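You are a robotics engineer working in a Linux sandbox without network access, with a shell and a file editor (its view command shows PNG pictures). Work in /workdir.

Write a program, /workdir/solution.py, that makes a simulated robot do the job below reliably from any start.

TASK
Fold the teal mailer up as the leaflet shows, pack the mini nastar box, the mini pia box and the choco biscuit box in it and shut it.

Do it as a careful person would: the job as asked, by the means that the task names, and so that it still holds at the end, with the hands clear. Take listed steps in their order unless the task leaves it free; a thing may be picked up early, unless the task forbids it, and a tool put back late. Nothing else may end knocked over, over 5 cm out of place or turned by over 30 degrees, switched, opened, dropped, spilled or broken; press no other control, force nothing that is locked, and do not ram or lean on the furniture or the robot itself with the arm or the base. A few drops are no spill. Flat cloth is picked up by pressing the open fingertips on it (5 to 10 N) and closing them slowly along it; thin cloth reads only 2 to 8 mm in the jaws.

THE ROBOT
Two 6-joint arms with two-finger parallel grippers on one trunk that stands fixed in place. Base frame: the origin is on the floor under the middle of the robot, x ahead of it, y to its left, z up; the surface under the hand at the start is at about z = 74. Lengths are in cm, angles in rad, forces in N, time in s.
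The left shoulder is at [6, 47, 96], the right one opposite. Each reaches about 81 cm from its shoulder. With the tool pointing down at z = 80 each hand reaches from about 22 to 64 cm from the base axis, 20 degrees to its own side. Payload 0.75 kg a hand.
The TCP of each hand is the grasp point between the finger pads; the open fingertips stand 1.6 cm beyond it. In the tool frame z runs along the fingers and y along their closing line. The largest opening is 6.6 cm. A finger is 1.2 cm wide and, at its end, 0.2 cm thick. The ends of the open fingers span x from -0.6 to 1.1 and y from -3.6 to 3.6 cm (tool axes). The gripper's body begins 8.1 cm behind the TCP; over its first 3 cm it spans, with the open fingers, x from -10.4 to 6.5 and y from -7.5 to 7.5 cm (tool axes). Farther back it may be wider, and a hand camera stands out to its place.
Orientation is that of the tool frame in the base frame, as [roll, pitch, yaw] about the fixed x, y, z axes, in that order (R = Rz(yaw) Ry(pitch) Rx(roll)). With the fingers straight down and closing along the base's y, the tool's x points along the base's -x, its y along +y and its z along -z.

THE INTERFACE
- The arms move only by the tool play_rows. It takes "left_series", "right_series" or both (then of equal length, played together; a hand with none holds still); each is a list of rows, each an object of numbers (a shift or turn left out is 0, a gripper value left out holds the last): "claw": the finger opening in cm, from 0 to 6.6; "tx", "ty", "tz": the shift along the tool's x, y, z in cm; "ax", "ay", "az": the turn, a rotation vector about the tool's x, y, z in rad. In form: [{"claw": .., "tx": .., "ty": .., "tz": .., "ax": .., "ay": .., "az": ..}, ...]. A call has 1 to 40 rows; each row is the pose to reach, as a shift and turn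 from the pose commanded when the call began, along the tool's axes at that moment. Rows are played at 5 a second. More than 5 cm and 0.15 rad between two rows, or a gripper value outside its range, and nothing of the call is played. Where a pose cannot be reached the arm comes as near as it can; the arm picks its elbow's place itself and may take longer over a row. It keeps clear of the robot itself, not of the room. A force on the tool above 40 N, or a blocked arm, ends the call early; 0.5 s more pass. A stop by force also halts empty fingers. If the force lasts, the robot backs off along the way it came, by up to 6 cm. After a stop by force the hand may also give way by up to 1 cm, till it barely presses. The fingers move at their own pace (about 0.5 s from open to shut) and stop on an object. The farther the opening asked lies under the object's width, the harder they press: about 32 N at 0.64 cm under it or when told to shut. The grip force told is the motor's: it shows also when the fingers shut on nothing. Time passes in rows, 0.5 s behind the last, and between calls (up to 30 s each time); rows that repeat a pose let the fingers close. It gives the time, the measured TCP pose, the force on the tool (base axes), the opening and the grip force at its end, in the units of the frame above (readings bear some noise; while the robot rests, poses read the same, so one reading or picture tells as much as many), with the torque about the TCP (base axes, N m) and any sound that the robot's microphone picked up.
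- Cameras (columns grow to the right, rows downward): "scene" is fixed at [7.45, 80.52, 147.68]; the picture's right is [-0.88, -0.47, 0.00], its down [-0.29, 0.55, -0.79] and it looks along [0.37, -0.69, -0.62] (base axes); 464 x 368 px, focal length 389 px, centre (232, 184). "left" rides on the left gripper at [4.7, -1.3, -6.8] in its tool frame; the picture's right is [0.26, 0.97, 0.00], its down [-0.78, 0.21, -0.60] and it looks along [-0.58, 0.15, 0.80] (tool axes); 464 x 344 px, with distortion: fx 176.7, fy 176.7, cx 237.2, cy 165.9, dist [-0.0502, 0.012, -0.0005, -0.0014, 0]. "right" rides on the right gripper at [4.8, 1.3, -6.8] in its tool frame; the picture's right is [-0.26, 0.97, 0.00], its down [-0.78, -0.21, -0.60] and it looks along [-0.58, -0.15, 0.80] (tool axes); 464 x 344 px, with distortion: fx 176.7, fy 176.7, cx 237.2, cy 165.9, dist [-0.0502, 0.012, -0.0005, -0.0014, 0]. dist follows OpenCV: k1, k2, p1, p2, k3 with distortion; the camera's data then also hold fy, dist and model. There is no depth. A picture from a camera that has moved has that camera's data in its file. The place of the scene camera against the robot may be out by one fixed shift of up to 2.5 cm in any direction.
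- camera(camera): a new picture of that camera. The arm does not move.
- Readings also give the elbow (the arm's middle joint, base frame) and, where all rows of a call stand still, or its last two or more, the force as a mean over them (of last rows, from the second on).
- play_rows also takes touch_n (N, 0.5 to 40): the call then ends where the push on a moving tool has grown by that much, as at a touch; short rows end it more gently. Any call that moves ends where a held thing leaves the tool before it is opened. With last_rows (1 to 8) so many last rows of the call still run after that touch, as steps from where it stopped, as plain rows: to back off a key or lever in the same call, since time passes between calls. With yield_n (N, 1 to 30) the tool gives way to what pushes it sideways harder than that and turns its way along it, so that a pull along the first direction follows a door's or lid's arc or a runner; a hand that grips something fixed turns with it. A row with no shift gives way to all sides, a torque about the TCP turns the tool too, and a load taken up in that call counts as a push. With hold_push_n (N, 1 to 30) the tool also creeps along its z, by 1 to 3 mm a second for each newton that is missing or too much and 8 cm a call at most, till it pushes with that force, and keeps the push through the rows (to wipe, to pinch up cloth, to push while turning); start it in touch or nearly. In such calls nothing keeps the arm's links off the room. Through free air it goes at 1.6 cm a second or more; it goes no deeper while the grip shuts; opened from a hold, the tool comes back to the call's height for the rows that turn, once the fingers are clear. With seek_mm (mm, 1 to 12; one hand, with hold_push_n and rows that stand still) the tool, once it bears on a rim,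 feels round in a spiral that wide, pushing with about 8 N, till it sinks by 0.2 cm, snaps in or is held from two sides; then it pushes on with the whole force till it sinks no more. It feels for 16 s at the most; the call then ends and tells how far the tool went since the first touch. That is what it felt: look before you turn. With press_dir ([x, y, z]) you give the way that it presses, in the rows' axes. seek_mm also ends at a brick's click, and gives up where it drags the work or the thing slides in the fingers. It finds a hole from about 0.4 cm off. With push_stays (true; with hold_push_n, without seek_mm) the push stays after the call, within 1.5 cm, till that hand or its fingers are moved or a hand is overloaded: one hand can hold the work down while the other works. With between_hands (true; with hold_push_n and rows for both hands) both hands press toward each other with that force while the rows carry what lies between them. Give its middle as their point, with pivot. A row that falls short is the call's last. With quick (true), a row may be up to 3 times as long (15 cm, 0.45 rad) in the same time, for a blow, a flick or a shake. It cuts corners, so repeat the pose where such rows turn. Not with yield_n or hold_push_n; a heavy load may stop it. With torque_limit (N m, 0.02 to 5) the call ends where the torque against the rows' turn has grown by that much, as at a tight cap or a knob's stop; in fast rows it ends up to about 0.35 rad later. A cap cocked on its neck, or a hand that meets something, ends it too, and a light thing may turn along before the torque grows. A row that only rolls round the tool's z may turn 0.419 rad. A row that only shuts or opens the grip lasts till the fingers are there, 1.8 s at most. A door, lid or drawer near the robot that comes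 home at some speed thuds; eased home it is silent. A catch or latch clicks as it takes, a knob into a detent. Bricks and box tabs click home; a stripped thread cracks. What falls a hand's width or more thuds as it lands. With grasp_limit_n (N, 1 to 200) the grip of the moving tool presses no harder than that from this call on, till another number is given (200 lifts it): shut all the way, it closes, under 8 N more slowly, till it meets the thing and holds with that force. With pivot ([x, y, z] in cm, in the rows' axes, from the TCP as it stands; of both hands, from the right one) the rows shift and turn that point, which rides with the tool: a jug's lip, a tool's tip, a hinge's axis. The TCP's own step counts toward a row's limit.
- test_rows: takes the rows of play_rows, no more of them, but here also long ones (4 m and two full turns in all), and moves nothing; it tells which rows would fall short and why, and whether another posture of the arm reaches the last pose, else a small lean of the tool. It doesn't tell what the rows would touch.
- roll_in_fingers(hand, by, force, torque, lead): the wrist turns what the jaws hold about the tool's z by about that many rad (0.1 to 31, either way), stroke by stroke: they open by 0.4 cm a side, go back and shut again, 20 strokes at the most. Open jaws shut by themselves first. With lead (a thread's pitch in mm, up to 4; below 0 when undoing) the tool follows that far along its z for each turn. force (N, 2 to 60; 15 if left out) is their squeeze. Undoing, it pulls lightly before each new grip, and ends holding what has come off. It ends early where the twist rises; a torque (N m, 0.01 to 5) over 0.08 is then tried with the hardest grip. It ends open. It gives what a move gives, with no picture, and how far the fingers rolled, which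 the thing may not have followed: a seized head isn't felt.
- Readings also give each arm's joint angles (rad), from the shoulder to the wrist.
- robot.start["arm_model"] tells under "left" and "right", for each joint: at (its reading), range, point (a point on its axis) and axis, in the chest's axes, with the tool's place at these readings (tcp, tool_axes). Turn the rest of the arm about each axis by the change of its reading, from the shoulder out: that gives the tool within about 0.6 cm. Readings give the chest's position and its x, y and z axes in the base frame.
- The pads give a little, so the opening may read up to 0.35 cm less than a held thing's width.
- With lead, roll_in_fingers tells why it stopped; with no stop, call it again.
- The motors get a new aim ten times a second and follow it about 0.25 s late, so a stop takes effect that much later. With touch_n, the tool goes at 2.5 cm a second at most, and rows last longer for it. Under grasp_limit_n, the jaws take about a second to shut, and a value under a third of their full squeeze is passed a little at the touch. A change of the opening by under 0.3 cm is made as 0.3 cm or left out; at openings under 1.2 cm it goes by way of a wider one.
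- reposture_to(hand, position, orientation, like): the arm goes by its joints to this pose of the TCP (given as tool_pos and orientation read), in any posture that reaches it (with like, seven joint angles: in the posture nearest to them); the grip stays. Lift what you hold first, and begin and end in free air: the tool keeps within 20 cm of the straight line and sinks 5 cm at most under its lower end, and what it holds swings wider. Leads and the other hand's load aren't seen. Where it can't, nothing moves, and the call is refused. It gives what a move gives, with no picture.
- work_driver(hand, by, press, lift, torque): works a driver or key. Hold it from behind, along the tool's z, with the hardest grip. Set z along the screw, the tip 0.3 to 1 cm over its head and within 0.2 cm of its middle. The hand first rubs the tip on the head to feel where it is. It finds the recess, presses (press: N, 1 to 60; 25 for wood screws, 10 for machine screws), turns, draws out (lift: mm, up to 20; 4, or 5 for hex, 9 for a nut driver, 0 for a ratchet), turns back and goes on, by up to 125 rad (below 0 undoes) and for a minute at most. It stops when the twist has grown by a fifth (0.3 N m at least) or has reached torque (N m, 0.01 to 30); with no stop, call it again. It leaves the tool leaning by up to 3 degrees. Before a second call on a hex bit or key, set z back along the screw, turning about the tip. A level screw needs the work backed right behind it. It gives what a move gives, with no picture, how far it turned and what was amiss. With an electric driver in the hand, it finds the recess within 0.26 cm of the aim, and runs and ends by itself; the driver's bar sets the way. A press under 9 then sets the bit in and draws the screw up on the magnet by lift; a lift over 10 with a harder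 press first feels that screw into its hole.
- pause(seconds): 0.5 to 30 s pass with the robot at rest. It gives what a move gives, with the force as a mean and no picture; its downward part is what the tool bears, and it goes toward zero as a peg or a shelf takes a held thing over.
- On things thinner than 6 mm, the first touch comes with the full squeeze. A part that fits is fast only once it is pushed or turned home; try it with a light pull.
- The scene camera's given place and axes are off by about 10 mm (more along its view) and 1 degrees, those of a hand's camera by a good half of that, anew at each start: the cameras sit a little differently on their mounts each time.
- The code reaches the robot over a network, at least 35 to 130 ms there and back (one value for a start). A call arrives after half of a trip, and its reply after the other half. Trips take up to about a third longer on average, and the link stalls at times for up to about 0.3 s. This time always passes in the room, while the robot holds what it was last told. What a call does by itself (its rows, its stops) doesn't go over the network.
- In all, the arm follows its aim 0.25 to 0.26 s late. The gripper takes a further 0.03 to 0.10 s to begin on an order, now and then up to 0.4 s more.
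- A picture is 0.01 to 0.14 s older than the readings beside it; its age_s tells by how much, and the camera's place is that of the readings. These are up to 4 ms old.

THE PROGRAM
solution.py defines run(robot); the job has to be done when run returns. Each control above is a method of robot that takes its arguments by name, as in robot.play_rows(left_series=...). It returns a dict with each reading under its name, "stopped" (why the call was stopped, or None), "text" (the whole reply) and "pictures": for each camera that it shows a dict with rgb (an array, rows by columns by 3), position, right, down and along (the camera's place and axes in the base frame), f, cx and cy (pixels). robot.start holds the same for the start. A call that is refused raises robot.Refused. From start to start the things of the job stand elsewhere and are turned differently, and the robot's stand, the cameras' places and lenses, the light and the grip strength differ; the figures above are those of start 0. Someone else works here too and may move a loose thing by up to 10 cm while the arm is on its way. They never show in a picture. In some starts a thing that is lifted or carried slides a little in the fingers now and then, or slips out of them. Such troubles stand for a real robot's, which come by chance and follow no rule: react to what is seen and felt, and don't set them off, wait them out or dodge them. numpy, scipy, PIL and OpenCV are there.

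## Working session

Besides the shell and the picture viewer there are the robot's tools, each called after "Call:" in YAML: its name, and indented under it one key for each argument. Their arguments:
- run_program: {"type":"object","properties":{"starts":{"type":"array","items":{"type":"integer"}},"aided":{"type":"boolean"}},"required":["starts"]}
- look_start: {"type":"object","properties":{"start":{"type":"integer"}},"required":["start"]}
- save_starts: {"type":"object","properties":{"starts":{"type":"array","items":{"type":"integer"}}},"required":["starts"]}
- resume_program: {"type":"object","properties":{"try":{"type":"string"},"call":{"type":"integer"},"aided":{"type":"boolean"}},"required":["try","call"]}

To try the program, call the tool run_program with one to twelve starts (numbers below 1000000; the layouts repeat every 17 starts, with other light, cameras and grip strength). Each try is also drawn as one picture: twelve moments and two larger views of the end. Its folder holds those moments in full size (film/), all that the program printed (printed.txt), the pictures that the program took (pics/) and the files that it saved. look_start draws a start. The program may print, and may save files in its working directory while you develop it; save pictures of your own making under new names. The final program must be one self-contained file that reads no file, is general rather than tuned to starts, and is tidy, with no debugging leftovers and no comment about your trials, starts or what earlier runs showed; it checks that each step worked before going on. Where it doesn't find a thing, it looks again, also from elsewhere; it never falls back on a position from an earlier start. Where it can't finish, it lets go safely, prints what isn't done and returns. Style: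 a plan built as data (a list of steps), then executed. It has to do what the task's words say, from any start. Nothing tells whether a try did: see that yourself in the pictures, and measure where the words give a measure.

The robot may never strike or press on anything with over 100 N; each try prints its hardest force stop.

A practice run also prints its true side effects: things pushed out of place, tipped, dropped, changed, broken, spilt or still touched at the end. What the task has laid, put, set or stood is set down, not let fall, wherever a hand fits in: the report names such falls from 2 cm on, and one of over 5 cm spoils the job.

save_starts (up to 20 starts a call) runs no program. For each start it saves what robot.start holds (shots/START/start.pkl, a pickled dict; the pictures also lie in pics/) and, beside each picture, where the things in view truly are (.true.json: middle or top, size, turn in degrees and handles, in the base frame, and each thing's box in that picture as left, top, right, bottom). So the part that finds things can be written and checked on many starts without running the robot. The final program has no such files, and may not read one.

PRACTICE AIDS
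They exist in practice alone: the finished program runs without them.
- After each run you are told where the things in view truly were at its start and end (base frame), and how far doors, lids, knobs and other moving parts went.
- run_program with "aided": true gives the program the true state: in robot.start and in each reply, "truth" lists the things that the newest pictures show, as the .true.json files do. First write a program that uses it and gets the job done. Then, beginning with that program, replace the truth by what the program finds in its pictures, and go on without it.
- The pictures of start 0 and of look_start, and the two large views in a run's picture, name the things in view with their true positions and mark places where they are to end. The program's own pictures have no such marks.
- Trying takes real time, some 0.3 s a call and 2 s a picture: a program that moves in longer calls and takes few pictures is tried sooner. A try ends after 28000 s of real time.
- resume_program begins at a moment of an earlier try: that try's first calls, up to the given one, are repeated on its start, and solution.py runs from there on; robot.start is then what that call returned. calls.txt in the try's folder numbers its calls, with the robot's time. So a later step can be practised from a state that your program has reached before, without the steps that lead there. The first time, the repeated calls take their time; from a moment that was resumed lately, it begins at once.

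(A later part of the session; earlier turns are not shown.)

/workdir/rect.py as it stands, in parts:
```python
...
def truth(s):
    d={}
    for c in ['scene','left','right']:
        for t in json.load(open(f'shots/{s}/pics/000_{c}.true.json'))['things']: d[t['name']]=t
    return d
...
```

View /workdir/r.png

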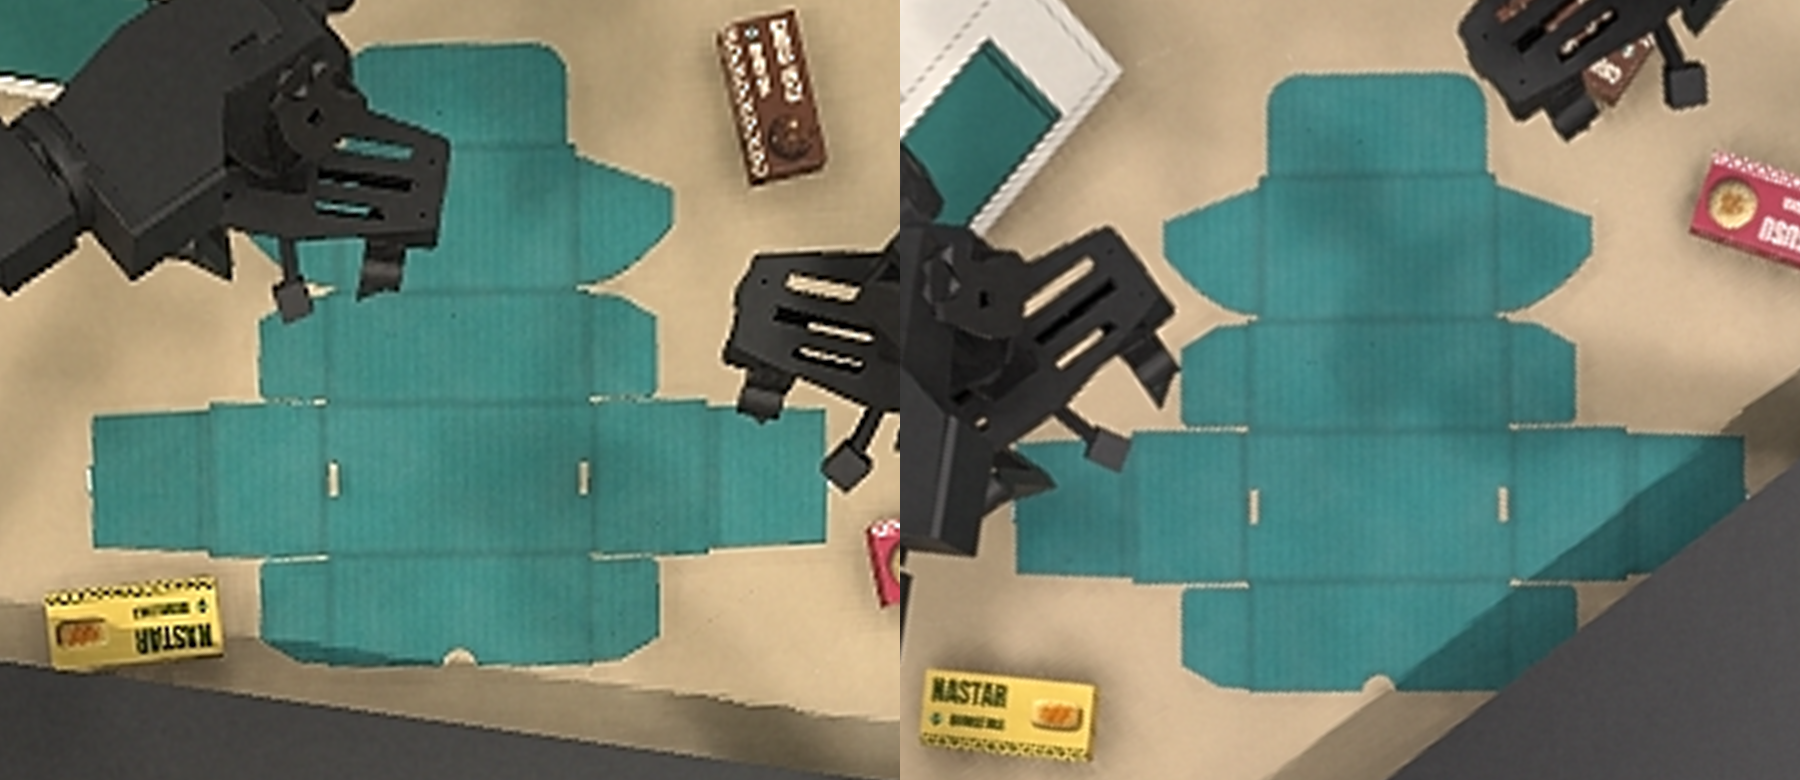

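```bash
mkdir -p /workdir/dev; cd /workdir; cat > solution.py <<'E'
import numpy as np, os, pickle
from scipy.spatial.transform import Rotation as Rot
np.set_printoptions(precision=2,suppress=True,linewidth=200)
def frame(z,y):
    z=np.array(z,float);z/=np.linalg.norm(z);y=np.array(y,float);y-=z*(y@z);y/=np.linalg.norm(y)
    return np.column_stack([np.cross(y,z),y,z])
def run(robot):
    print(os.getcwd(), os.listdir('.'))
    s=robot.start
    cmd={h:(np.array(s[h+'_tool_pos']),Rot.from_euler('xyz',s[h+'_orientation']).as_matrix()) for h in('left','right')}
    def go(**T):
        n=2
        for h,(p,R,c) in T.items():
            p0,R0=cmd[h]; n=max(n,np.linalg.norm(np.array(p)-p0)/3,np.linalg.norm(Rot.from_matrix(R0.T@R).as_rotvec())/.12)
        n=int(np.ceil(n)); kw={}
        for h,(p,R,c) in T.items():
            p0,R0=cmd[h]; d=R0.T@(np.array(p)-p0); r=Rot.from_matrix(R0.T@R).as_rotvec()
            kw[h+'_series']=[dict(zip(['tx','ty','tz','ax','ay','az'],map(float,np.r_[d,r]*(i+1)/n)),claw=c) for i in range(n)]
            cmd[h]=(np.array(p,float),R)
        r=robot.play_rows(**kw)
        print('---',{h:(cmd[h][0],Rot.from_matrix(cmd[h][1]).as_euler('xyz')) for h in T}); print(r['text']); print({k:v for k,v in r.items() if k in('stopped',)}, list(r['pictures']), list(r))
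        return r
    go(left=([52,22,100],frame([0.25,0.25,-1],[-.5,1,0]),6.6),right=([35,-25,100],frame([0,0,-1],[0,1,0]),6.6))
    robot.camera(camera='left')
    go(left=([35,8,92],frame([0,0,-1],[0,1,0]),6.6),right=([35,-12,88],frame([0,1,0.5],[-1,0,0]),6.6))
    robot.camera(camera='right')
    go(left=([35,8,92],frame([0,0,-1],[1,0,0]),6.6))
    robot.camera(camera='right')
    go(left=([35,8,92],frame([0,0,-1],[1,0,0]),0))
    r=robot.camera(camera='right')
    print(r['text'],list(r))
    robot.camera(camera='left')
    robot.camera(camera='scene')
E
```

```text
(no output)
```

Call:
run_program:
  starts: [5]
  aided: true

```text
start 5: the program ran to its end; ended at 12 s after 10 calls; force stops 0; side effects: none; picture: runs/003_start5/film.png
truly, at the start (base frame, cm): teal mailer middle [34.9, 5.8, 74.1], turned -82.0 degrees; mini nastar box middle [22.4, 25.3, 74.8], turned 104.0 degrees; teal mailer inside top [35.2, 5.9, 74.3], turned -82.0 degrees; mini pia box middle [34.4, -26.7, 74.8], turned 109.0 degrees; choco biscuit box middle [61.8, -10.9, 74.8], turned -160.0 degrees; teal mailer left back ear middle [41.6, 17.5, 74.1], turned to 0.0 degrees (shut 90.0, open 0.0); teal mailer left outer wall middle [33.1, 18.2, 74.1], turned to -0.0 degrees (shut 90.0, open 0.0); teal mailer left wall top middle [32.5, 22.1, 74.1], turned to 0.0 degrees (shut 90.0, open 0.0); teal mailer back wall middle [43.3, 7.0, 74.1], turned to -0.0 degrees (shut 90.0, open 0.0); teal mailer left inner wall middle [32.0, 26.0, 74.1], turned to 0.0 degrees (shut 90.0, open 0.0); teal mailer left lid wing middle [50.0, 18.4, 74.1], turned to 0.0 degrees (shut 90.0, open 0.0); teal mailer left front ear middle [25.0, 15.1, 74.1], turned to -0.0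 degrees (shut 90.0, open 0.0); teal mailer right wall top middle [37.2, -10.5, 74.1], turned to 0.0 degrees (shut 90.0, open 0.0); teal mailer right inner wall middle [37.8, -14.4, 74.1], turned to 0.0 degrees (shut 90.0, open 0.0); teal mailer right outer wall middle [36.6, -6.6, 74.1], turned to -0.0 degrees (shut 90.0, open 0.0); teal mailer right front ear middle [28.1, -5.9, 74.1], turned to -0.0 degrees (shut 90.0, open 0.0)
truly, at the end (base frame, cm): teal mailer middle [34.9, 5.8, 74.1], turned -82.0 degrees; mini nastar box middle [22.4, 25.3, 74.8], turned 104.0 degrees; teal mailer inside top [35.2, 5.9, 74.3], turned -82.0 degrees; mini pia box middle [34.4, -26.7, 74.8], turned 109.0 degrees; choco biscuit box middle [61.8, -10.9, 74.8], turned -160.0 degrees; teal mailer right wall top middle [37.2, -10.5, 74.1], turned to 0.0 degrees (shut 90.0, open 0.0); teal mailer right inner wall middle [37.8, -14.4, 74.1], turned to 0.0 degrees (shut 90.0, open 0.0); teal mailer right outer wall middle [36.6, -6.6, 74.1], turned to -0.0 degrees (shut 90.0, open 0.0); teal mailer right front ear middle [28.1, -5.9, 74.1], turned to -0.0 degrees (shut 90.0, open 0.0); teal mailer right back ear middle [44.7, -3.6, 74.1], turned to 0.0 degrees (shut 90.0, open 0.0); teal mailer back wall middle [43.3, 7.0, 74.1], turned to -0.0 degrees (shut 90.0, open 0.0); teal mailer front wall middle [26.4, 4.6, 74.1], turned to -0.0 degrees (shut 90.0, open 0.0); teal mailer left outer wall middle [33.1, 18.2, 74.1], turned to -0.0 degrees (shut 90.0, open 0.0); teal mailer left back ear middle [41.6, 17.5, 74.1], turned to 0.0 degrees (shut 90.0, open 0.0); teal mailer left front ear middle [25.0, 15.1, 74.1], turned to -0.0 degrees (shut 90.0, open 0.0); teal mailer left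 wall top middle [32.5, 22.1, 74.1], turned to 0.0 degrees (shut 90.0, open 0.0)
truly, parts that move: teal mailer left back ear turns from 90 (shut) to 0 (open) degrees: 0 at the start, 0 to 0 on the way, 0 at the end; teal mailer left outer wall turns from 90 (shut) to 0 (open) degrees: -0 at the start, -0 to -0 on the way, -0 at the end; teal mailer left wall top turns from 90 (shut) to 0 (open) degrees: 0 at the start, 0 to 0 on the way, 0 at the end; teal mailer back wall turns from 90 (shut) to 0 (open) degrees: -0 at the start, -0 to -0 on the way, -0 at the end; teal mailer left inner wall turns from 90 (shut) to 0 (open) degrees: 0 at the start, 0 to 0 on the way, 0 at the end; teal mailer left lid wing turns from 90 (shut) to 0 (open) degrees: 0 at the start, 0 to 0 on the way, 0 at the end; teal mailer left front ear turns from 90 (shut) to 0 (open) degrees: -0 at the start, -0 to -0 on the way, -0 at the end; teal mailer right wall top turns from 90 (shut) to 0 (open) degrees: 0 at the start, 0 to 0 on the way, 0 at the end
left_gripper_width: 6.61
left_grasp_force: 0.0
left_joint angles: [0.93, 0.497, 0.0, 1.321, -0.007, 1.318, -0.632]
left_elbow: [17.69, 31.3, 119.51]
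right_tool_pos: [35.14, -11.88, 88.33]
right_orientation: [0.02, 1.103, 1.583]
right_force: [-3.5, -2.1, 4.4]
right_moment: [-0.12, 0.11, -0.03]
right_gripper_width: 6.61
right_grasp_force: 0.0
right_joint angles: [0.538, 0.946, 0.0, 1.997, 2.192, 1.929, -2.951]
right_elbow: [29.9, -32.81, 108.7]
left joints allow a turn about the tool's z of: [2.269, -3.665]
chest position: [0.01, -0.01, 96.01]
chest axes: [[1.0, 0.0, 0.0], [0.0, 1.0, 0.0], [0.0, 0.0, 1.0]]
{'stopped': None} [] ['stopped', 'text', 'clock', 'left_tool_pos', 'left_orientation', 'left_force', 'left_moment', 'left_gripper_width', 'left_grasp_force', 'left_joint angles', 'left_elbow', 'right_tool_pos', 'right_orientation', 'right_force', 'right_moment', 'right_gripper_width', 'right_grasp_force', 'right_joint angles', 'right_elbow', "left joints allow a turn about the tool's z of", 'chest position', 'chest axes', 'truth', 'pictures']
--- {'left': (array([35.,  8., 92.]), array([3.14, 0.  , 1.57]))}
clock: 11.6
left_tool_pos: [35.26, 8.03, 92.2]
left_orientation: [3.133, 0.0, 1.578]
left_force: [0.9, -0.5, 0.9]
left_mean force: [1.17, -0.94, 1.66]
left_moment: [0.05, 0.07, 0.1]
left_gripper_width: 0.0
left_grasp_force: 25.7
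left_joint angles: [0.93, 0.497, 0.0, 1.321, -0.007, 1.318, -0.634]
left_elbow: [17.69, 31.3, 119.51]
right_tool_pos: [35.14, -11.88, 88.33]
right_orientation: [0.02, 1.103, 1.583]
right_force: [-3.5, -3.2, 5.2]
right_mean force: [-3.24, -2.25, 5.58]
right_moment: [-0.12, 0.14, -0.08]
right_gripper_width: 6.61
right_grasp_force: 0.0
right_joint angles: [0.538, 0.946, 0.0, 1.997, 2.192, 1.929, -2.951]
right_elbow: [29.9, -32.81, 108.7]
left joints allow a turn about the tool's z of: [2.269, -3.665]
chest position: [0.01, -0.01, 96.01]
chest axes: [[1.0, 0.0, 0.0], [0.0, 1.0, 0.0], [0.0, 0.0, 1.0]]
{'stopped': None} [] ['stopped', 'text', 'clock', 'left_tool_pos', 'left_orientation', 'left_force', 'left_mean force', 'left_moment', 'left_gripper_width', 'left_grasp_force', 'left_joint angles', 'left_elbow', 'right_tool_pos', 'right_orientation', 'right_force', 'right_mean force', 'right_moment', 'right_gripper_width', 'right_grasp_force', 'right_joint angles', 'right_elbow', "left joints allow a turn about the tool's z of", 'chest position', 'chest axes', 'truth', 'pictures']
taken ['stopped', 'text', 'taken', 'truth', 'pictures']
```

```bash
cd /workdir; ls -R runs/003_start5 | head -60; head -42 runs/003_start5/printed.txt | cut -c1-200; cat runs/003_start5/calls.txt | cut -c1-200
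cat > dev/mont.py <<'E'
import sys
from PIL import Image
out=sys.argv[1]; cols=int(sys.argv[2]); sc=float(sys.argv[3]); fs=sys.argv[4:]
ims=[Image.open(f).convert('RGB') for f in fs]
ims=[i.resize((int(i.width*sc),int(i.height*sc)),Image.LANCZOS) for i in ims]
w=max(i.width for i in ims);h=max(i.height for i in ims)
W=Image.new('RGB',(w*cols,h*((len(ims)+cols-1)//cols)))
for k,i in enumerate(ims): W.paste(i,((k%cols)*w,(k//cols)*h))
W.save(out)
E
python3 dev/mont.py m.png 3 1.4 runs/003_start5/pics/00[1-9]*.png
```

```text
runs/003_start5:
calls.txt
film
film.png
pics
printed.txt
solution.py

runs/003_start5/film:
00_0s.png
01_0s.png
02_7s.png
03_7s.png
04_7s.png
05_12s.png
06_12s.png
07_12s.png
08_12s.png
09_12s.png
10_12s.png
11_12s.png

runs/003_start5/pics:
000_left.json
000_left.png
000_right.json
000_right.png
000_scene.json
000_scene.png
002_left.json
002_left.png
005_right.json
005_right.png
007_right.json
007_right.png
009_right.json
009_right.png
011_left.json
011_left.png
012_scene.json
012_scene.png
/workdir/runs/003_start5 ['.link', 'solution.py', 'printed.txt', 'pics']
--- {'left': (array([ 52.,  22., 100.]), array([ 3.04,  0.32, -2.68])), 'right': (array([ 35., -25., 100.]), array([3.14, 0.  , 3.14]))}
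clock: 1.8
left_tool_pos: [51.64, 21.98, 100.03]
left_orientation: [3.04, 0.314, -2.684]
left_force: [-10.2, 7.1, -3.2]
left_moment: [-0.07, -0.02, -0.15]
left_gripper_width: 6.61
left_grasp_force: 0.1
left_joint angles: [0.623, 0.539, 0.0, 1.023, -0.325, 1.522, 1.101]
left_elbow: [22.69, 34.99, 118.67]
right_tool_pos: [35.08, -24.78, 99.85]
right_orientation: [3.136, -0.003, 3.137]
right_force: [5.7, 4.0, 0.0]
right_moment: [0.03, -0.03, -0.07]
right_gripper_width: 6.61
right_grasp_force: 0.0
right_joint angles: [0.649, 0.042, 0.0, 1.728, 0.007, 1.374, 0.653]
right_elbow: [11.7, -42.71, 125.7]
left joints allow a turn about the tool's z of: [4.014, -1.92]
right joints allow a turn about the tool's z of: [2.269, -3.665]
chest position: [0.01, -0.01, 96.01]
chest axes: [[1.0, 0.0, 0.0], [0.0, 1.0, 0.0], [0.0, 0.0, 1.0]]
{'stopped': None} [] ['stopped', 'text', 'clock', 'left_tool_pos', 'left_orientation', 'left_force', 'left_moment', 'left_gripper_width', 'left_grasp_force', 'left_joint angles', 'left_elbow', 'right_
--- {'left': (array([35.,  8., 92.]), array([3.14, 0.  , 3.14])), 'right': (array([ 35., -12.,  88.]), array([0.  , 1.11, 1.57]))}
clock: 6.6
left_tool_pos: [35.41, 7.97, 92.57]
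left_orientation: [-3.136, 0.012, -3.131]
left_force: [1.4, -1.4, 2.3]
left_moment: [0.11, 0.05, 0.09]
left_gripper_width: 6.61
left_grasp_force: 0.0
left_joint angles: [0.927, 0.494, 0.0, 1.314, -0.005, 1.321, 0.939]
left_elbow: [17.71, 31.39, 119.6]
right_tool_pos: [35.15, -11.88, 88.33]
right_orientation: [0.022, 1.105, 1.585]
right_force: [-3.5, -1.8, 5.7]
right_moment: [-0.06, 0.07, -0.03]
right_gripper_width: 6.61
right_grasp_force: 0.1
right_joint angles: [0.538, 0.942, 0.0, 2.0, 2.192, 1.925, -2.951]
right_elbow: [29.88, -32.8, 108.81]
1 1.8 s play_rows
2 1.9 s camera
3 6.6 s play_rows
4 6.7 s camera
5 10.1 s play_rows
6 10.2 s camera
7 11.6 s play_rows
8 11.7 s camera
9 11.8 s camera
10 11.9 s camera
```

View /workdir/m.png

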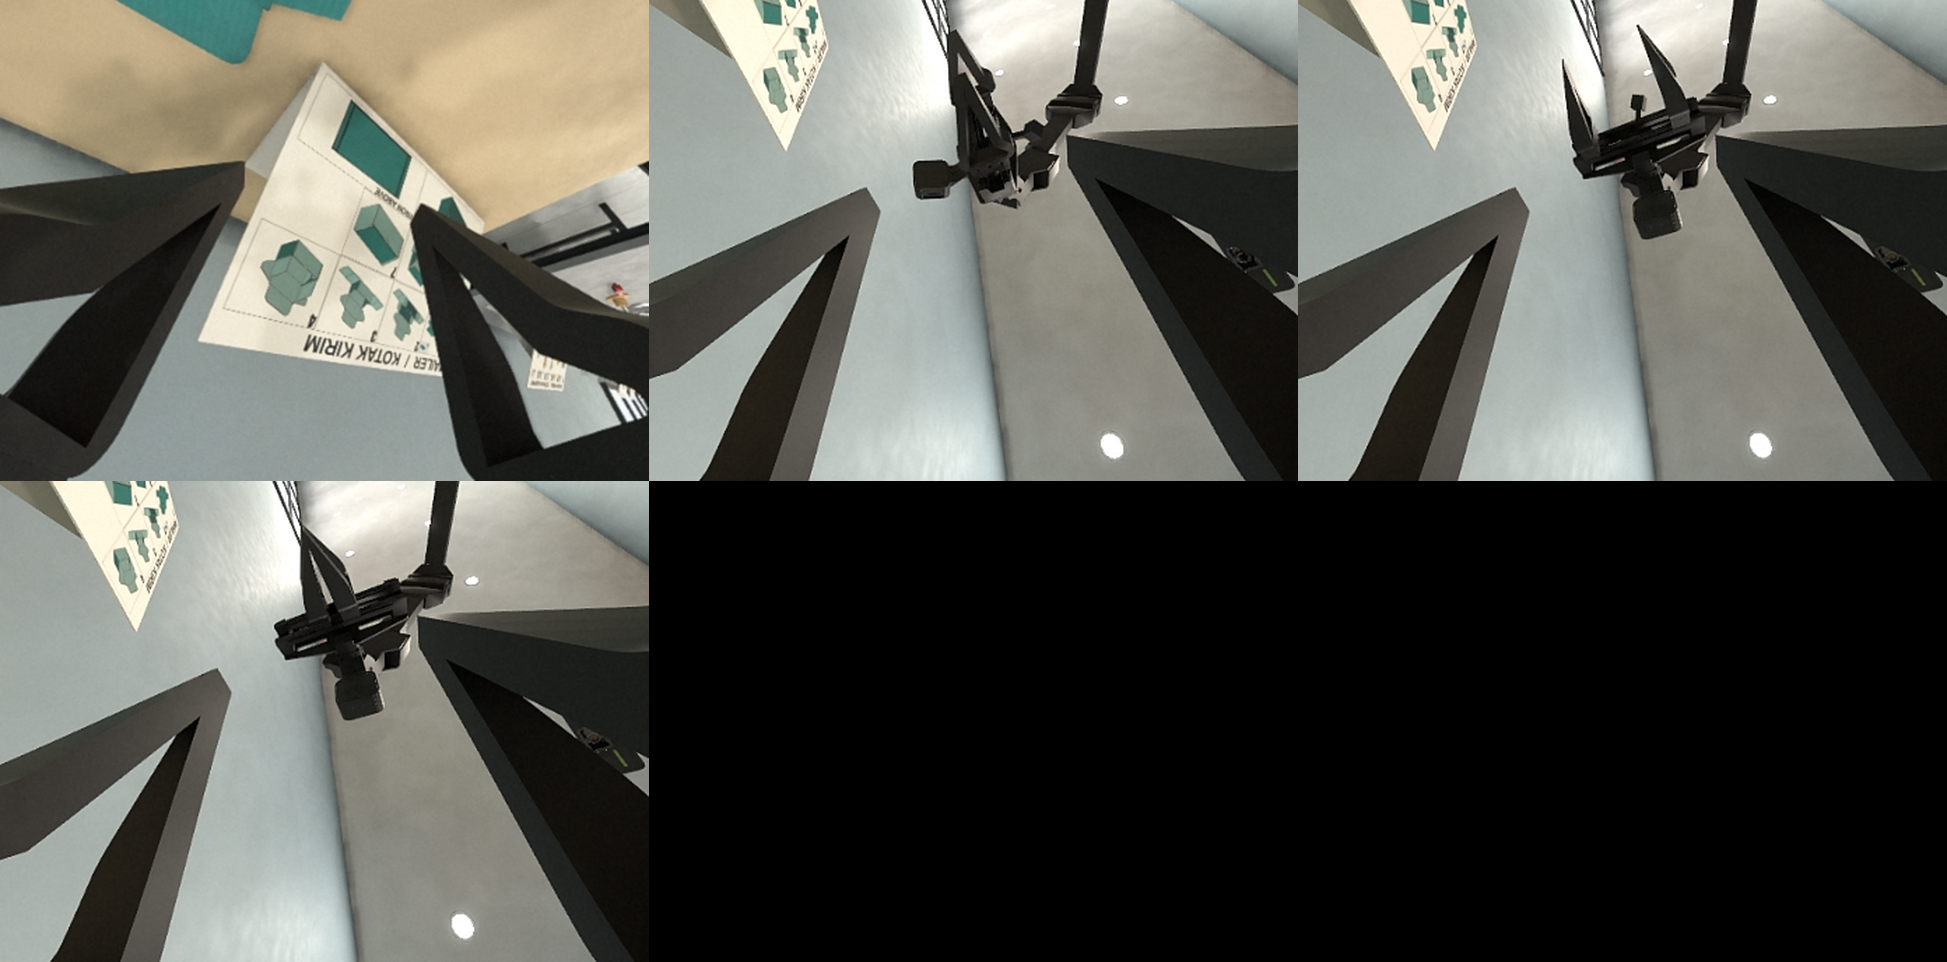

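View /workdir/runs/003_start5/film.png

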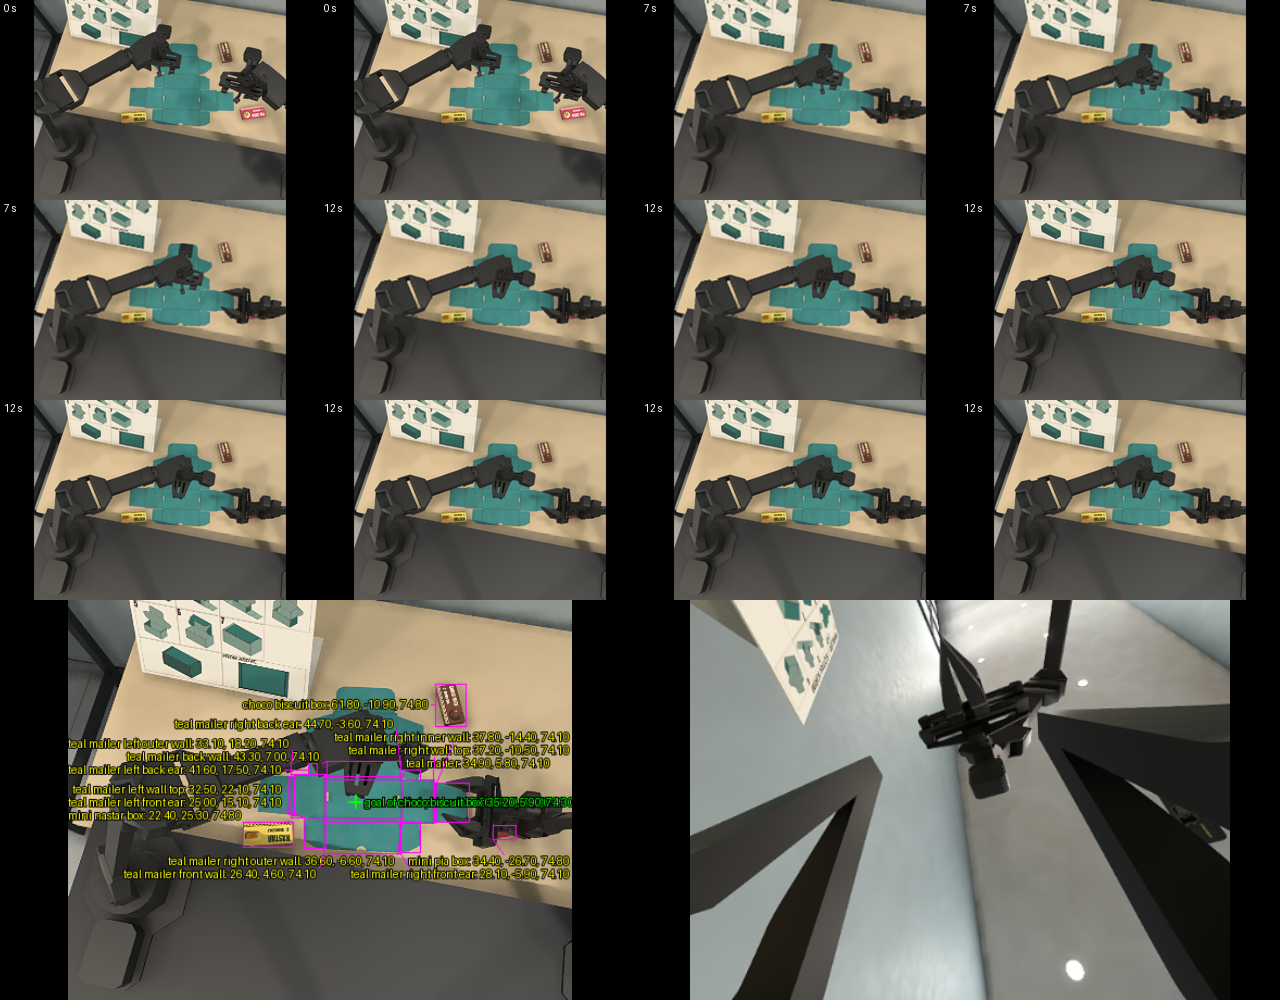

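```bash
cd /workdir; cat > dev/lib0.py <<'E'
import pickle
import numpy as np
import cv2
from scipy.spatial.transform import Rotation as Rot
np.set_printoptions(precision=2,suppress=True,linewidth=200)
HANDS=('left','right')
def unit(v):
    v=np.array(v,float); return v/np.linalg.norm(v)
def frame(z,y):
    z=unit(z);y=np.array(y,float);y=unit(y-z*(y@z))
    return np.column_stack([np.cross(y,z),y,z])
def rot(v): return Rot.from_rotvec(np.array(v,float)).as_matrix()
def rvec(R): return Rot.from_matrix(R).as_rotvec()
LOGF=None
def log(*a):
    global LOGF
    if LOGF is None: LOGF=open('log.txt','w')
    print(*a,file=LOGF,flush=True)
class Bot:
    def __init__(s,robot):
        s.r=robot; s.last=dict(robot.start); s.rec=[]
        s.cmd={h:s.read(h) for h in HANDS}; s.claw={h:s.last[h+'_gripper_width'] for h in HANDS}
        s.truth={t['name']:t for t in robot.start.get('truth',[])}
    def read(s,h): return np.array(s.last[h+'_tool_pos'],float),Rot.from_euler('xyz',s.last[h+'_orientation']).as_matrix()
    def go(s,speed=3,turn=.12,opts={},hold=0,**T):
        """T: hand -> list of (p,R,claw)"""
        T={h:(w if isinstance(w,list) else [w]) for h,w in T.items()}
        K=max(map(len,T.values())); rows={h:[] for h in T}; cur={h:(*s.cmd[h],s.claw[h]) for h in T}
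        for k in range(K):
            nx={h:tuple(c if v is None else v for v,c in zip(w[min(k,len(w)-1)],cur[h])) for h,w in T.items()}
            n=1
            for h in T: n=max(n,np.linalg.norm(np.array(nx[h][0])-cur[h][0])/speed,np.linalg.norm(rvec(cur[h][1].T@nx[h][1]))/turn)
            n=int(np.ceil(n-1e-6))
            for h in T:
                p0,R0,c0=cur[h]; p,R,c=nx[h]; p=np.array(p,float); r=rvec(R0.T@R)
                rows[h]+=[(p0+(p-p0)*f,R0@rot(r*f),c) for f in np.arange(1,n+1)/n]
                cur[h]=(p,R,c)
        for h in T: rows[h]+=[rows[h][-1]]*hold
        N=len(rows[h])
        for i in range(0,N,40):
            kw={}
            for h in T:
                p0,R0=s.cmd[h]
                kw[h+'_series']=[dict(zip(['tx','ty','tz','ax','ay','az','claw'],map(float,np.r_[R0.T@(p-p0),rvec(R0.T@R),np.clip(c,0,6.6)]))) for p,R,c in rows[h][i:i+40]]
            r=s.r.play_rows(**kw,**opts); s.last=r
            for h in T:
                p,R,c=rows[h][i:i+40][-1]; s.claw[h]=c
                s.cmd[h]=s.read(h) if r['stopped'] else (p,R)
                log(f"{r['clock']:.1f} {h} cmd",p,'err',s.read(h)[0]-p,'rot',np.degrees(rvec(s.read(h)[1]@R.T)),'F',np.array(r.get(h+'_mean force',r[h+'_force'])),'w',r[h+'_gripper_width'],r['stopped'] or '')
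            extra=[l for l in r['text'].split('\n') if not l.startswith(('left_','right_','chest','clock','left joints','right joints'))]
            if extra: log('   ',extra)
            s.rec.append(('move',{k:v for k,v in r.items() if k not in('pictures','truth')},dict(s.cmd)))
            if r['stopped']: return r
        return r
    def look(s,c,tag=''):
        r=s.r.camera(camera=c); p=r['pictures'][c]
        tr={t['name']:t for t in r.get('truth',[])}; s.truth.update(tr)
        s.rec.append(('pic',c,p,{k:v for k,v in s.last.items() if k not in('pictures','truth')},tr,tag))
        log('  look',c,tag,' '.join(f"{''.join(w[0] for w in n.split()[2:])}={t['now']:.0f}" for n,t in sorted(tr.items()) if 'now' in t and abs(t['now'])>.5), (tr['teal mailer']['centre'],tr['teal mailer']['yaw'],tr['teal mailer']['tilt']) if 'teal mailer' in tr else '')
        return p
    def save(s): pickle.dump(s.rec,open('rec.pkl','wb'))
def run(robot):
    b=Bot(robot)
    try: main(b)
    finally: b.save()
E
cat > dev/e1.py <<'E'
def main(b):
    D=frame([0,0,-1],[0,1,0])
    b.go(right=([35,-35,100],D,6.6))
    rng=np.random.default_rng(0)
    for h,sg in(('left',1),('right',-1)):
        P=[([36,8,95],0,0,0),([36,8,85],0,0,0),([36,8,80],0,0,0),([38,16,85],0,0,0),([45,10,88],0,0,0),([36,8,85],0,0,60),([36,8,85],0,0,-60),([36,8,85],0,0,-90),
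           ([36,8,85],30,0,0),([36,8,85],30,0,-60),([36,12,84],45,0,-90),([36,12,84],45,0,90),([36,12,82],45,0,0),([36,8,85],0,25,0),([36,8,85],0,0,0)]
        for p,a,c,y in P:
            p=np.array(p,float)*[1,sg,1]+[0,3,0]
            R=rot([-sg*np.radians(a),0,0])@rot([0,-np.radians(c),0])@rot([0,0,sg*np.radians(y)])@D
            b.go(**{h:(p,R,6.6)}); b.look(h)
        for w in(5,3.5,2,1,0):
            b.go(**{h:(None,None,w)},hold=2); b.look(h)
        b.go(**{h:([35,35*sg,100],D,6.6)})
    b.look('scene')
E
cat dev/lib0.py dev/e1.py > solution.py
```

```text
(no output)
```

Call:
run_program:
  starts: [5]
  aided: true

```text
start 5: the program ran to its end; ended at 98 s after 84 calls; force stops 0; side effects: none; picture: runs/004_start5/film.png
truly, at the start (base frame, cm): teal mailer middle [34.9, 5.8, 74.1], turned -82.0 degrees; mini nastar box middle [22.4, 25.3, 74.8], turned 104.0 degrees; teal mailer inside top [35.2, 5.9, 74.3], turned -82.0 degrees; mini pia box middle [34.4, -26.7, 74.8], turned 109.0 degrees; choco biscuit box middle [61.8, -10.9, 74.8], turned -160.0 degrees; teal mailer left back ear middle [41.6, 17.5, 74.1], turned to 0.0 degrees (shut 90.0, open 0.0); teal mailer left outer wall middle [33.1, 18.2, 74.1], turned to -0.0 degrees (shut 90.0, open 0.0); teal mailer left wall top middle [32.5, 22.1, 74.1], turned to 0.0 degrees (shut 90.0, open 0.0); teal mailer back wall middle [43.3, 7.0, 74.1], turned to -0.0 degrees (shut 90.0, open 0.0); teal mailer left inner wall middle [32.0, 26.0, 74.1], turned to 0.0 degrees (shut 90.0, open 0.0); teal mailer left lid wing middle [50.0, 18.4, 74.1], turned to 0.0 degrees (shut 90.0, open 0.0); teal mailer left front ear middle [25.0, 15.1, 74.1], turned to -0.0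 degrees (shut 90.0, open 0.0); teal mailer right wall top middle [37.2, -10.5, 74.1], turned to 0.0 degrees (shut 90.0, open 0.0); teal mailer right inner wall middle [37.8, -14.4, 74.1], turned to 0.0 degrees (shut 90.0, open 0.0); teal mailer right outer wall middle [36.6, -6.6, 74.1], turned to -0.0 degrees (shut 90.0, open 0.0); teal mailer right front ear middle [28.1, -5.9, 74.1], turned to -0.0 degrees (shut 90.0, open 0.0)
truly, at the end (base frame, cm): teal mailer middle [34.9, 5.8, 74.1], turned -82.0 degrees; mini nastar box middle [22.4, 25.3, 74.8], turned 104.0 degrees; teal mailer inside top [35.2, 5.9, 74.3], turned -82.0 degrees; mini pia box middle [34.4, -26.7, 74.8], turned 109.0 degrees; choco biscuit box middle [61.8, -10.9, 74.8], turned -160.0 degrees; teal mailer left inner wall middle [32.0, 26.0, 74.1], turned to 0.0 degrees (shut 90.0, open 0.0); teal mailer left wall top middle [32.5, 22.1, 74.1], turned to 0.0 degrees (shut 90.0, open 0.0); teal mailer left outer wall middle [33.1, 18.2, 74.1], turned to -0.0 degrees (shut 90.0, open 0.0); teal mailer left back ear middle [41.6, 17.5, 74.1], turned to 0.0 degrees (shut 90.0, open 0.0); teal mailer right inner wall middle [37.8, -14.4, 74.1], turned to 0.0 degrees (shut 90.0, open 0.0); teal mailer left front ear middle [25.0, 15.1, 74.1], turned to -0.0 degrees (shut 90.0, open 0.0); teal mailer left lid wing middle [50.0, 18.4, 74.1], turned to 0.0 degrees (shut 90.0, open 0.0); teal mailer right wall top middle [37.2, -10.5, 74.1], turned to 0.0 degrees (shut 90.0, open 0.0); leaflet middle [65.6, 43.9, 87.3], turned -92.0 degrees; teal mailer right outer wall middle [36.6, -6.6, 74.1], turned to -0.0 degrees (shut 90.0, open 0.0); teal mailer back wall middle [43.3, 7.0, 74.1], turned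 to -0.0 degrees (shut 90.0, open 0.0)
truly, parts that move: teal mailer left back ear turns from 90 (shut) to 0 (open) degrees: 0 at the start, 0 to 0 on the way, 0 at the end; teal mailer left outer wall turns from 90 (shut) to 0 (open) degrees: -0 at the start, -0 to -0 on the way, -0 at the end; teal mailer left wall top turns from 90 (shut) to 0 (open) degrees: 0 at the start, 0 to 0 on the way, 0 at the end; teal mailer back wall turns from 90 (shut) to 0 (open) degrees: -0 at the start, -0 to -0 on the way, -0 at the end; teal mailer left inner wall turns from 90 (shut) to 0 (open) degrees: 0 at the start, 0 to 0 on the way, 0 at the end; teal mailer left lid wing turns from 90 (shut) to 0 (open) degrees: 0 at the start, 0 to 0 on the way, 0 at the end; teal mailer left front ear turns from 90 (shut) to 0 (open) degrees: -0 at the start, -0 to -0 on the way, -0 at the end; teal mailer right wall top turns from 90 (shut) to 0 (open) degrees: 0 at the start, 0 to 0 on the way, 0 at the end
```

```bash
cd /workdir; grep -v look runs/004_start5/log.txt | head -24| cut -c1-170; python3 dev/mont.py m.png 5 0.8 $(ls runs/004_start5/pics/*left.png | tail -20)
```

```text
2.2 right cmd [ 35. -35. 100.] err [0.14 0.11 0.05] rot [ 0.38  0.4  -0.44] F [6.  3.1 1.4] w 6.61 
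3.4 left cmd [36. 11. 95.] err [-0.03  0.38  0.11] rot [ 0.32  0.11 -0.32] F [-5.6  7.1 -2. ] w 6.61 
4.9 left cmd [36. 11. 85.] err [ 0.32 -0.07  0.65] rot [-0.49 -0.57 -0.21] F [1.5 0.7 2.3] w 6.61 
6.0 left cmd [36. 11. 80.] err [ 0.37 -0.12  0.78] rot [-0.49 -0.57 -0.21] F [ 1.3 -2.4  2.7] w 6.61 
7.5 left cmd [38. 19. 85.] err [ 0.04 -0.31 -0.38] rot [0.03 0.06 0.02] F [ 5.9 -5.9 -2.9] w 6.61 
9.0 left cmd [45. 13. 88.] err [-0.42 -0.18  0.12] rot [-0.02  0.11 -0.21] F [-7.9  6.9 -1. ] w 6.61 
11.5 left cmd [36. 11. 85.] err [ 0.37  0.1  -0.66] rot [ 0.57  0.17 -0.49] F [ 6.8 -8.3 -2.7] w 6.61 
15.8 left cmd [36. 11. 85.] err [ 0.23  0.14 -0.56] rot [ 0.48 -0.02  0.89] F [ 5.1 -7.  -2.1] w 6.61 
17.7 left cmd [36. 11. 85.] err [ 0.16  0.2  -0.56] rot [0.69 0.21 0.59] F [ 3.1 -4.  -3.3] w 6.61 
21.2 left cmd [36. 11. 85.] err [-0.19 -0.2  -0.47] rot [ 0.4  -0.   -1.29] F [ 4.9 -4.9 -2.9] w 6.61 
23.8 left cmd [36. 11. 85.] err [-0.18 -0.12 -0.39] rot [ 0.27  0.4  -0.36] F [ 6.  -4.9 -2.4] w 6.61 
25.5 left cmd [36. 15. 84.] err [ 0.14 -0.39  0.25] rot [-0.09 -0.43 -0.07] F [ 2.9 -2.3  1. ] w 6.61 
31.6 left cmd [36. 15. 84.] err [ 0.13 -0.32  0.31] rot [-0.51 -0.98 -0.67] F [ 1.8 -0.6  1.6] w 6.61 
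35.1 left cmd [36. 15. 82.] err [ 0.18 -0.36  0.55] rot [-0.53 -0.63 -0.21] F [ 0.8 -1.4  3.2] w 6.61 
37.4 left cmd [36. 11. 85.] err [0.11 0.17 0.17] rot [-0.29 -0.1  -0.04] F [-2.8  6.8  1. ] w 6.61 
39.0 left cmd [36. 11. 85.] err [-0.13  0.03  0.15] rot [ 0.09 -0.4  -0.32] F [-5.5  7.3  0.1] w 6.61 
40.5 left cmd [36. 11. 85.] err [-0.18 -0.02  0.13] rot [ 0.02 -0.11 -0.49] F [-4.63  4.9   0.54] w 5.0 
42.0 left cmd [36. 11. 85.] err [-0.18 -0.03  0.17] rot [ 0.21 -0.   -0.49] F [-5.91  6.18  0.41] w 3.49 
43.3 left cmd [36. 11. 85.] err [-0.03 -0.12  0.17] rot [-0.09 -0.4  -0.38] F [-2.47  2.87  1.06] w 2.0 
44.6 left cmd [36. 11. 85.] err [-0.04 -0.11  0.17] rot [-0.09 -0.29 -0.38] F [-2.4   2.32  0.56] w 1.01 
46.1 left cmd [36. 11. 85.] err [-0.06 -0.08  0.17] rot [-0.03 -0.29 -0.38] F [-3.45  4.14  0.81] w 0.0 
48.8 left cmd [ 35.  35. 100.] err [ 0.19 -0.28 -0.11] rot [-0.26 -0.11 -0.21] F [ 4.2 -3.3  1.7] w 6.61 
51.6 right cmd [36. -5. 95.] err [ 0.01 -0.36  0.12] rot [0.03 0.17 0.32] F [ -6.5 -11.   -2.5] w 6.61 
53.1 right cmd [36. -5. 85.] err [0.37 0.23 0.46] rot [ 0.61 -0.28  0.32] F [0.7 2.  2.5] w 6.61 
```

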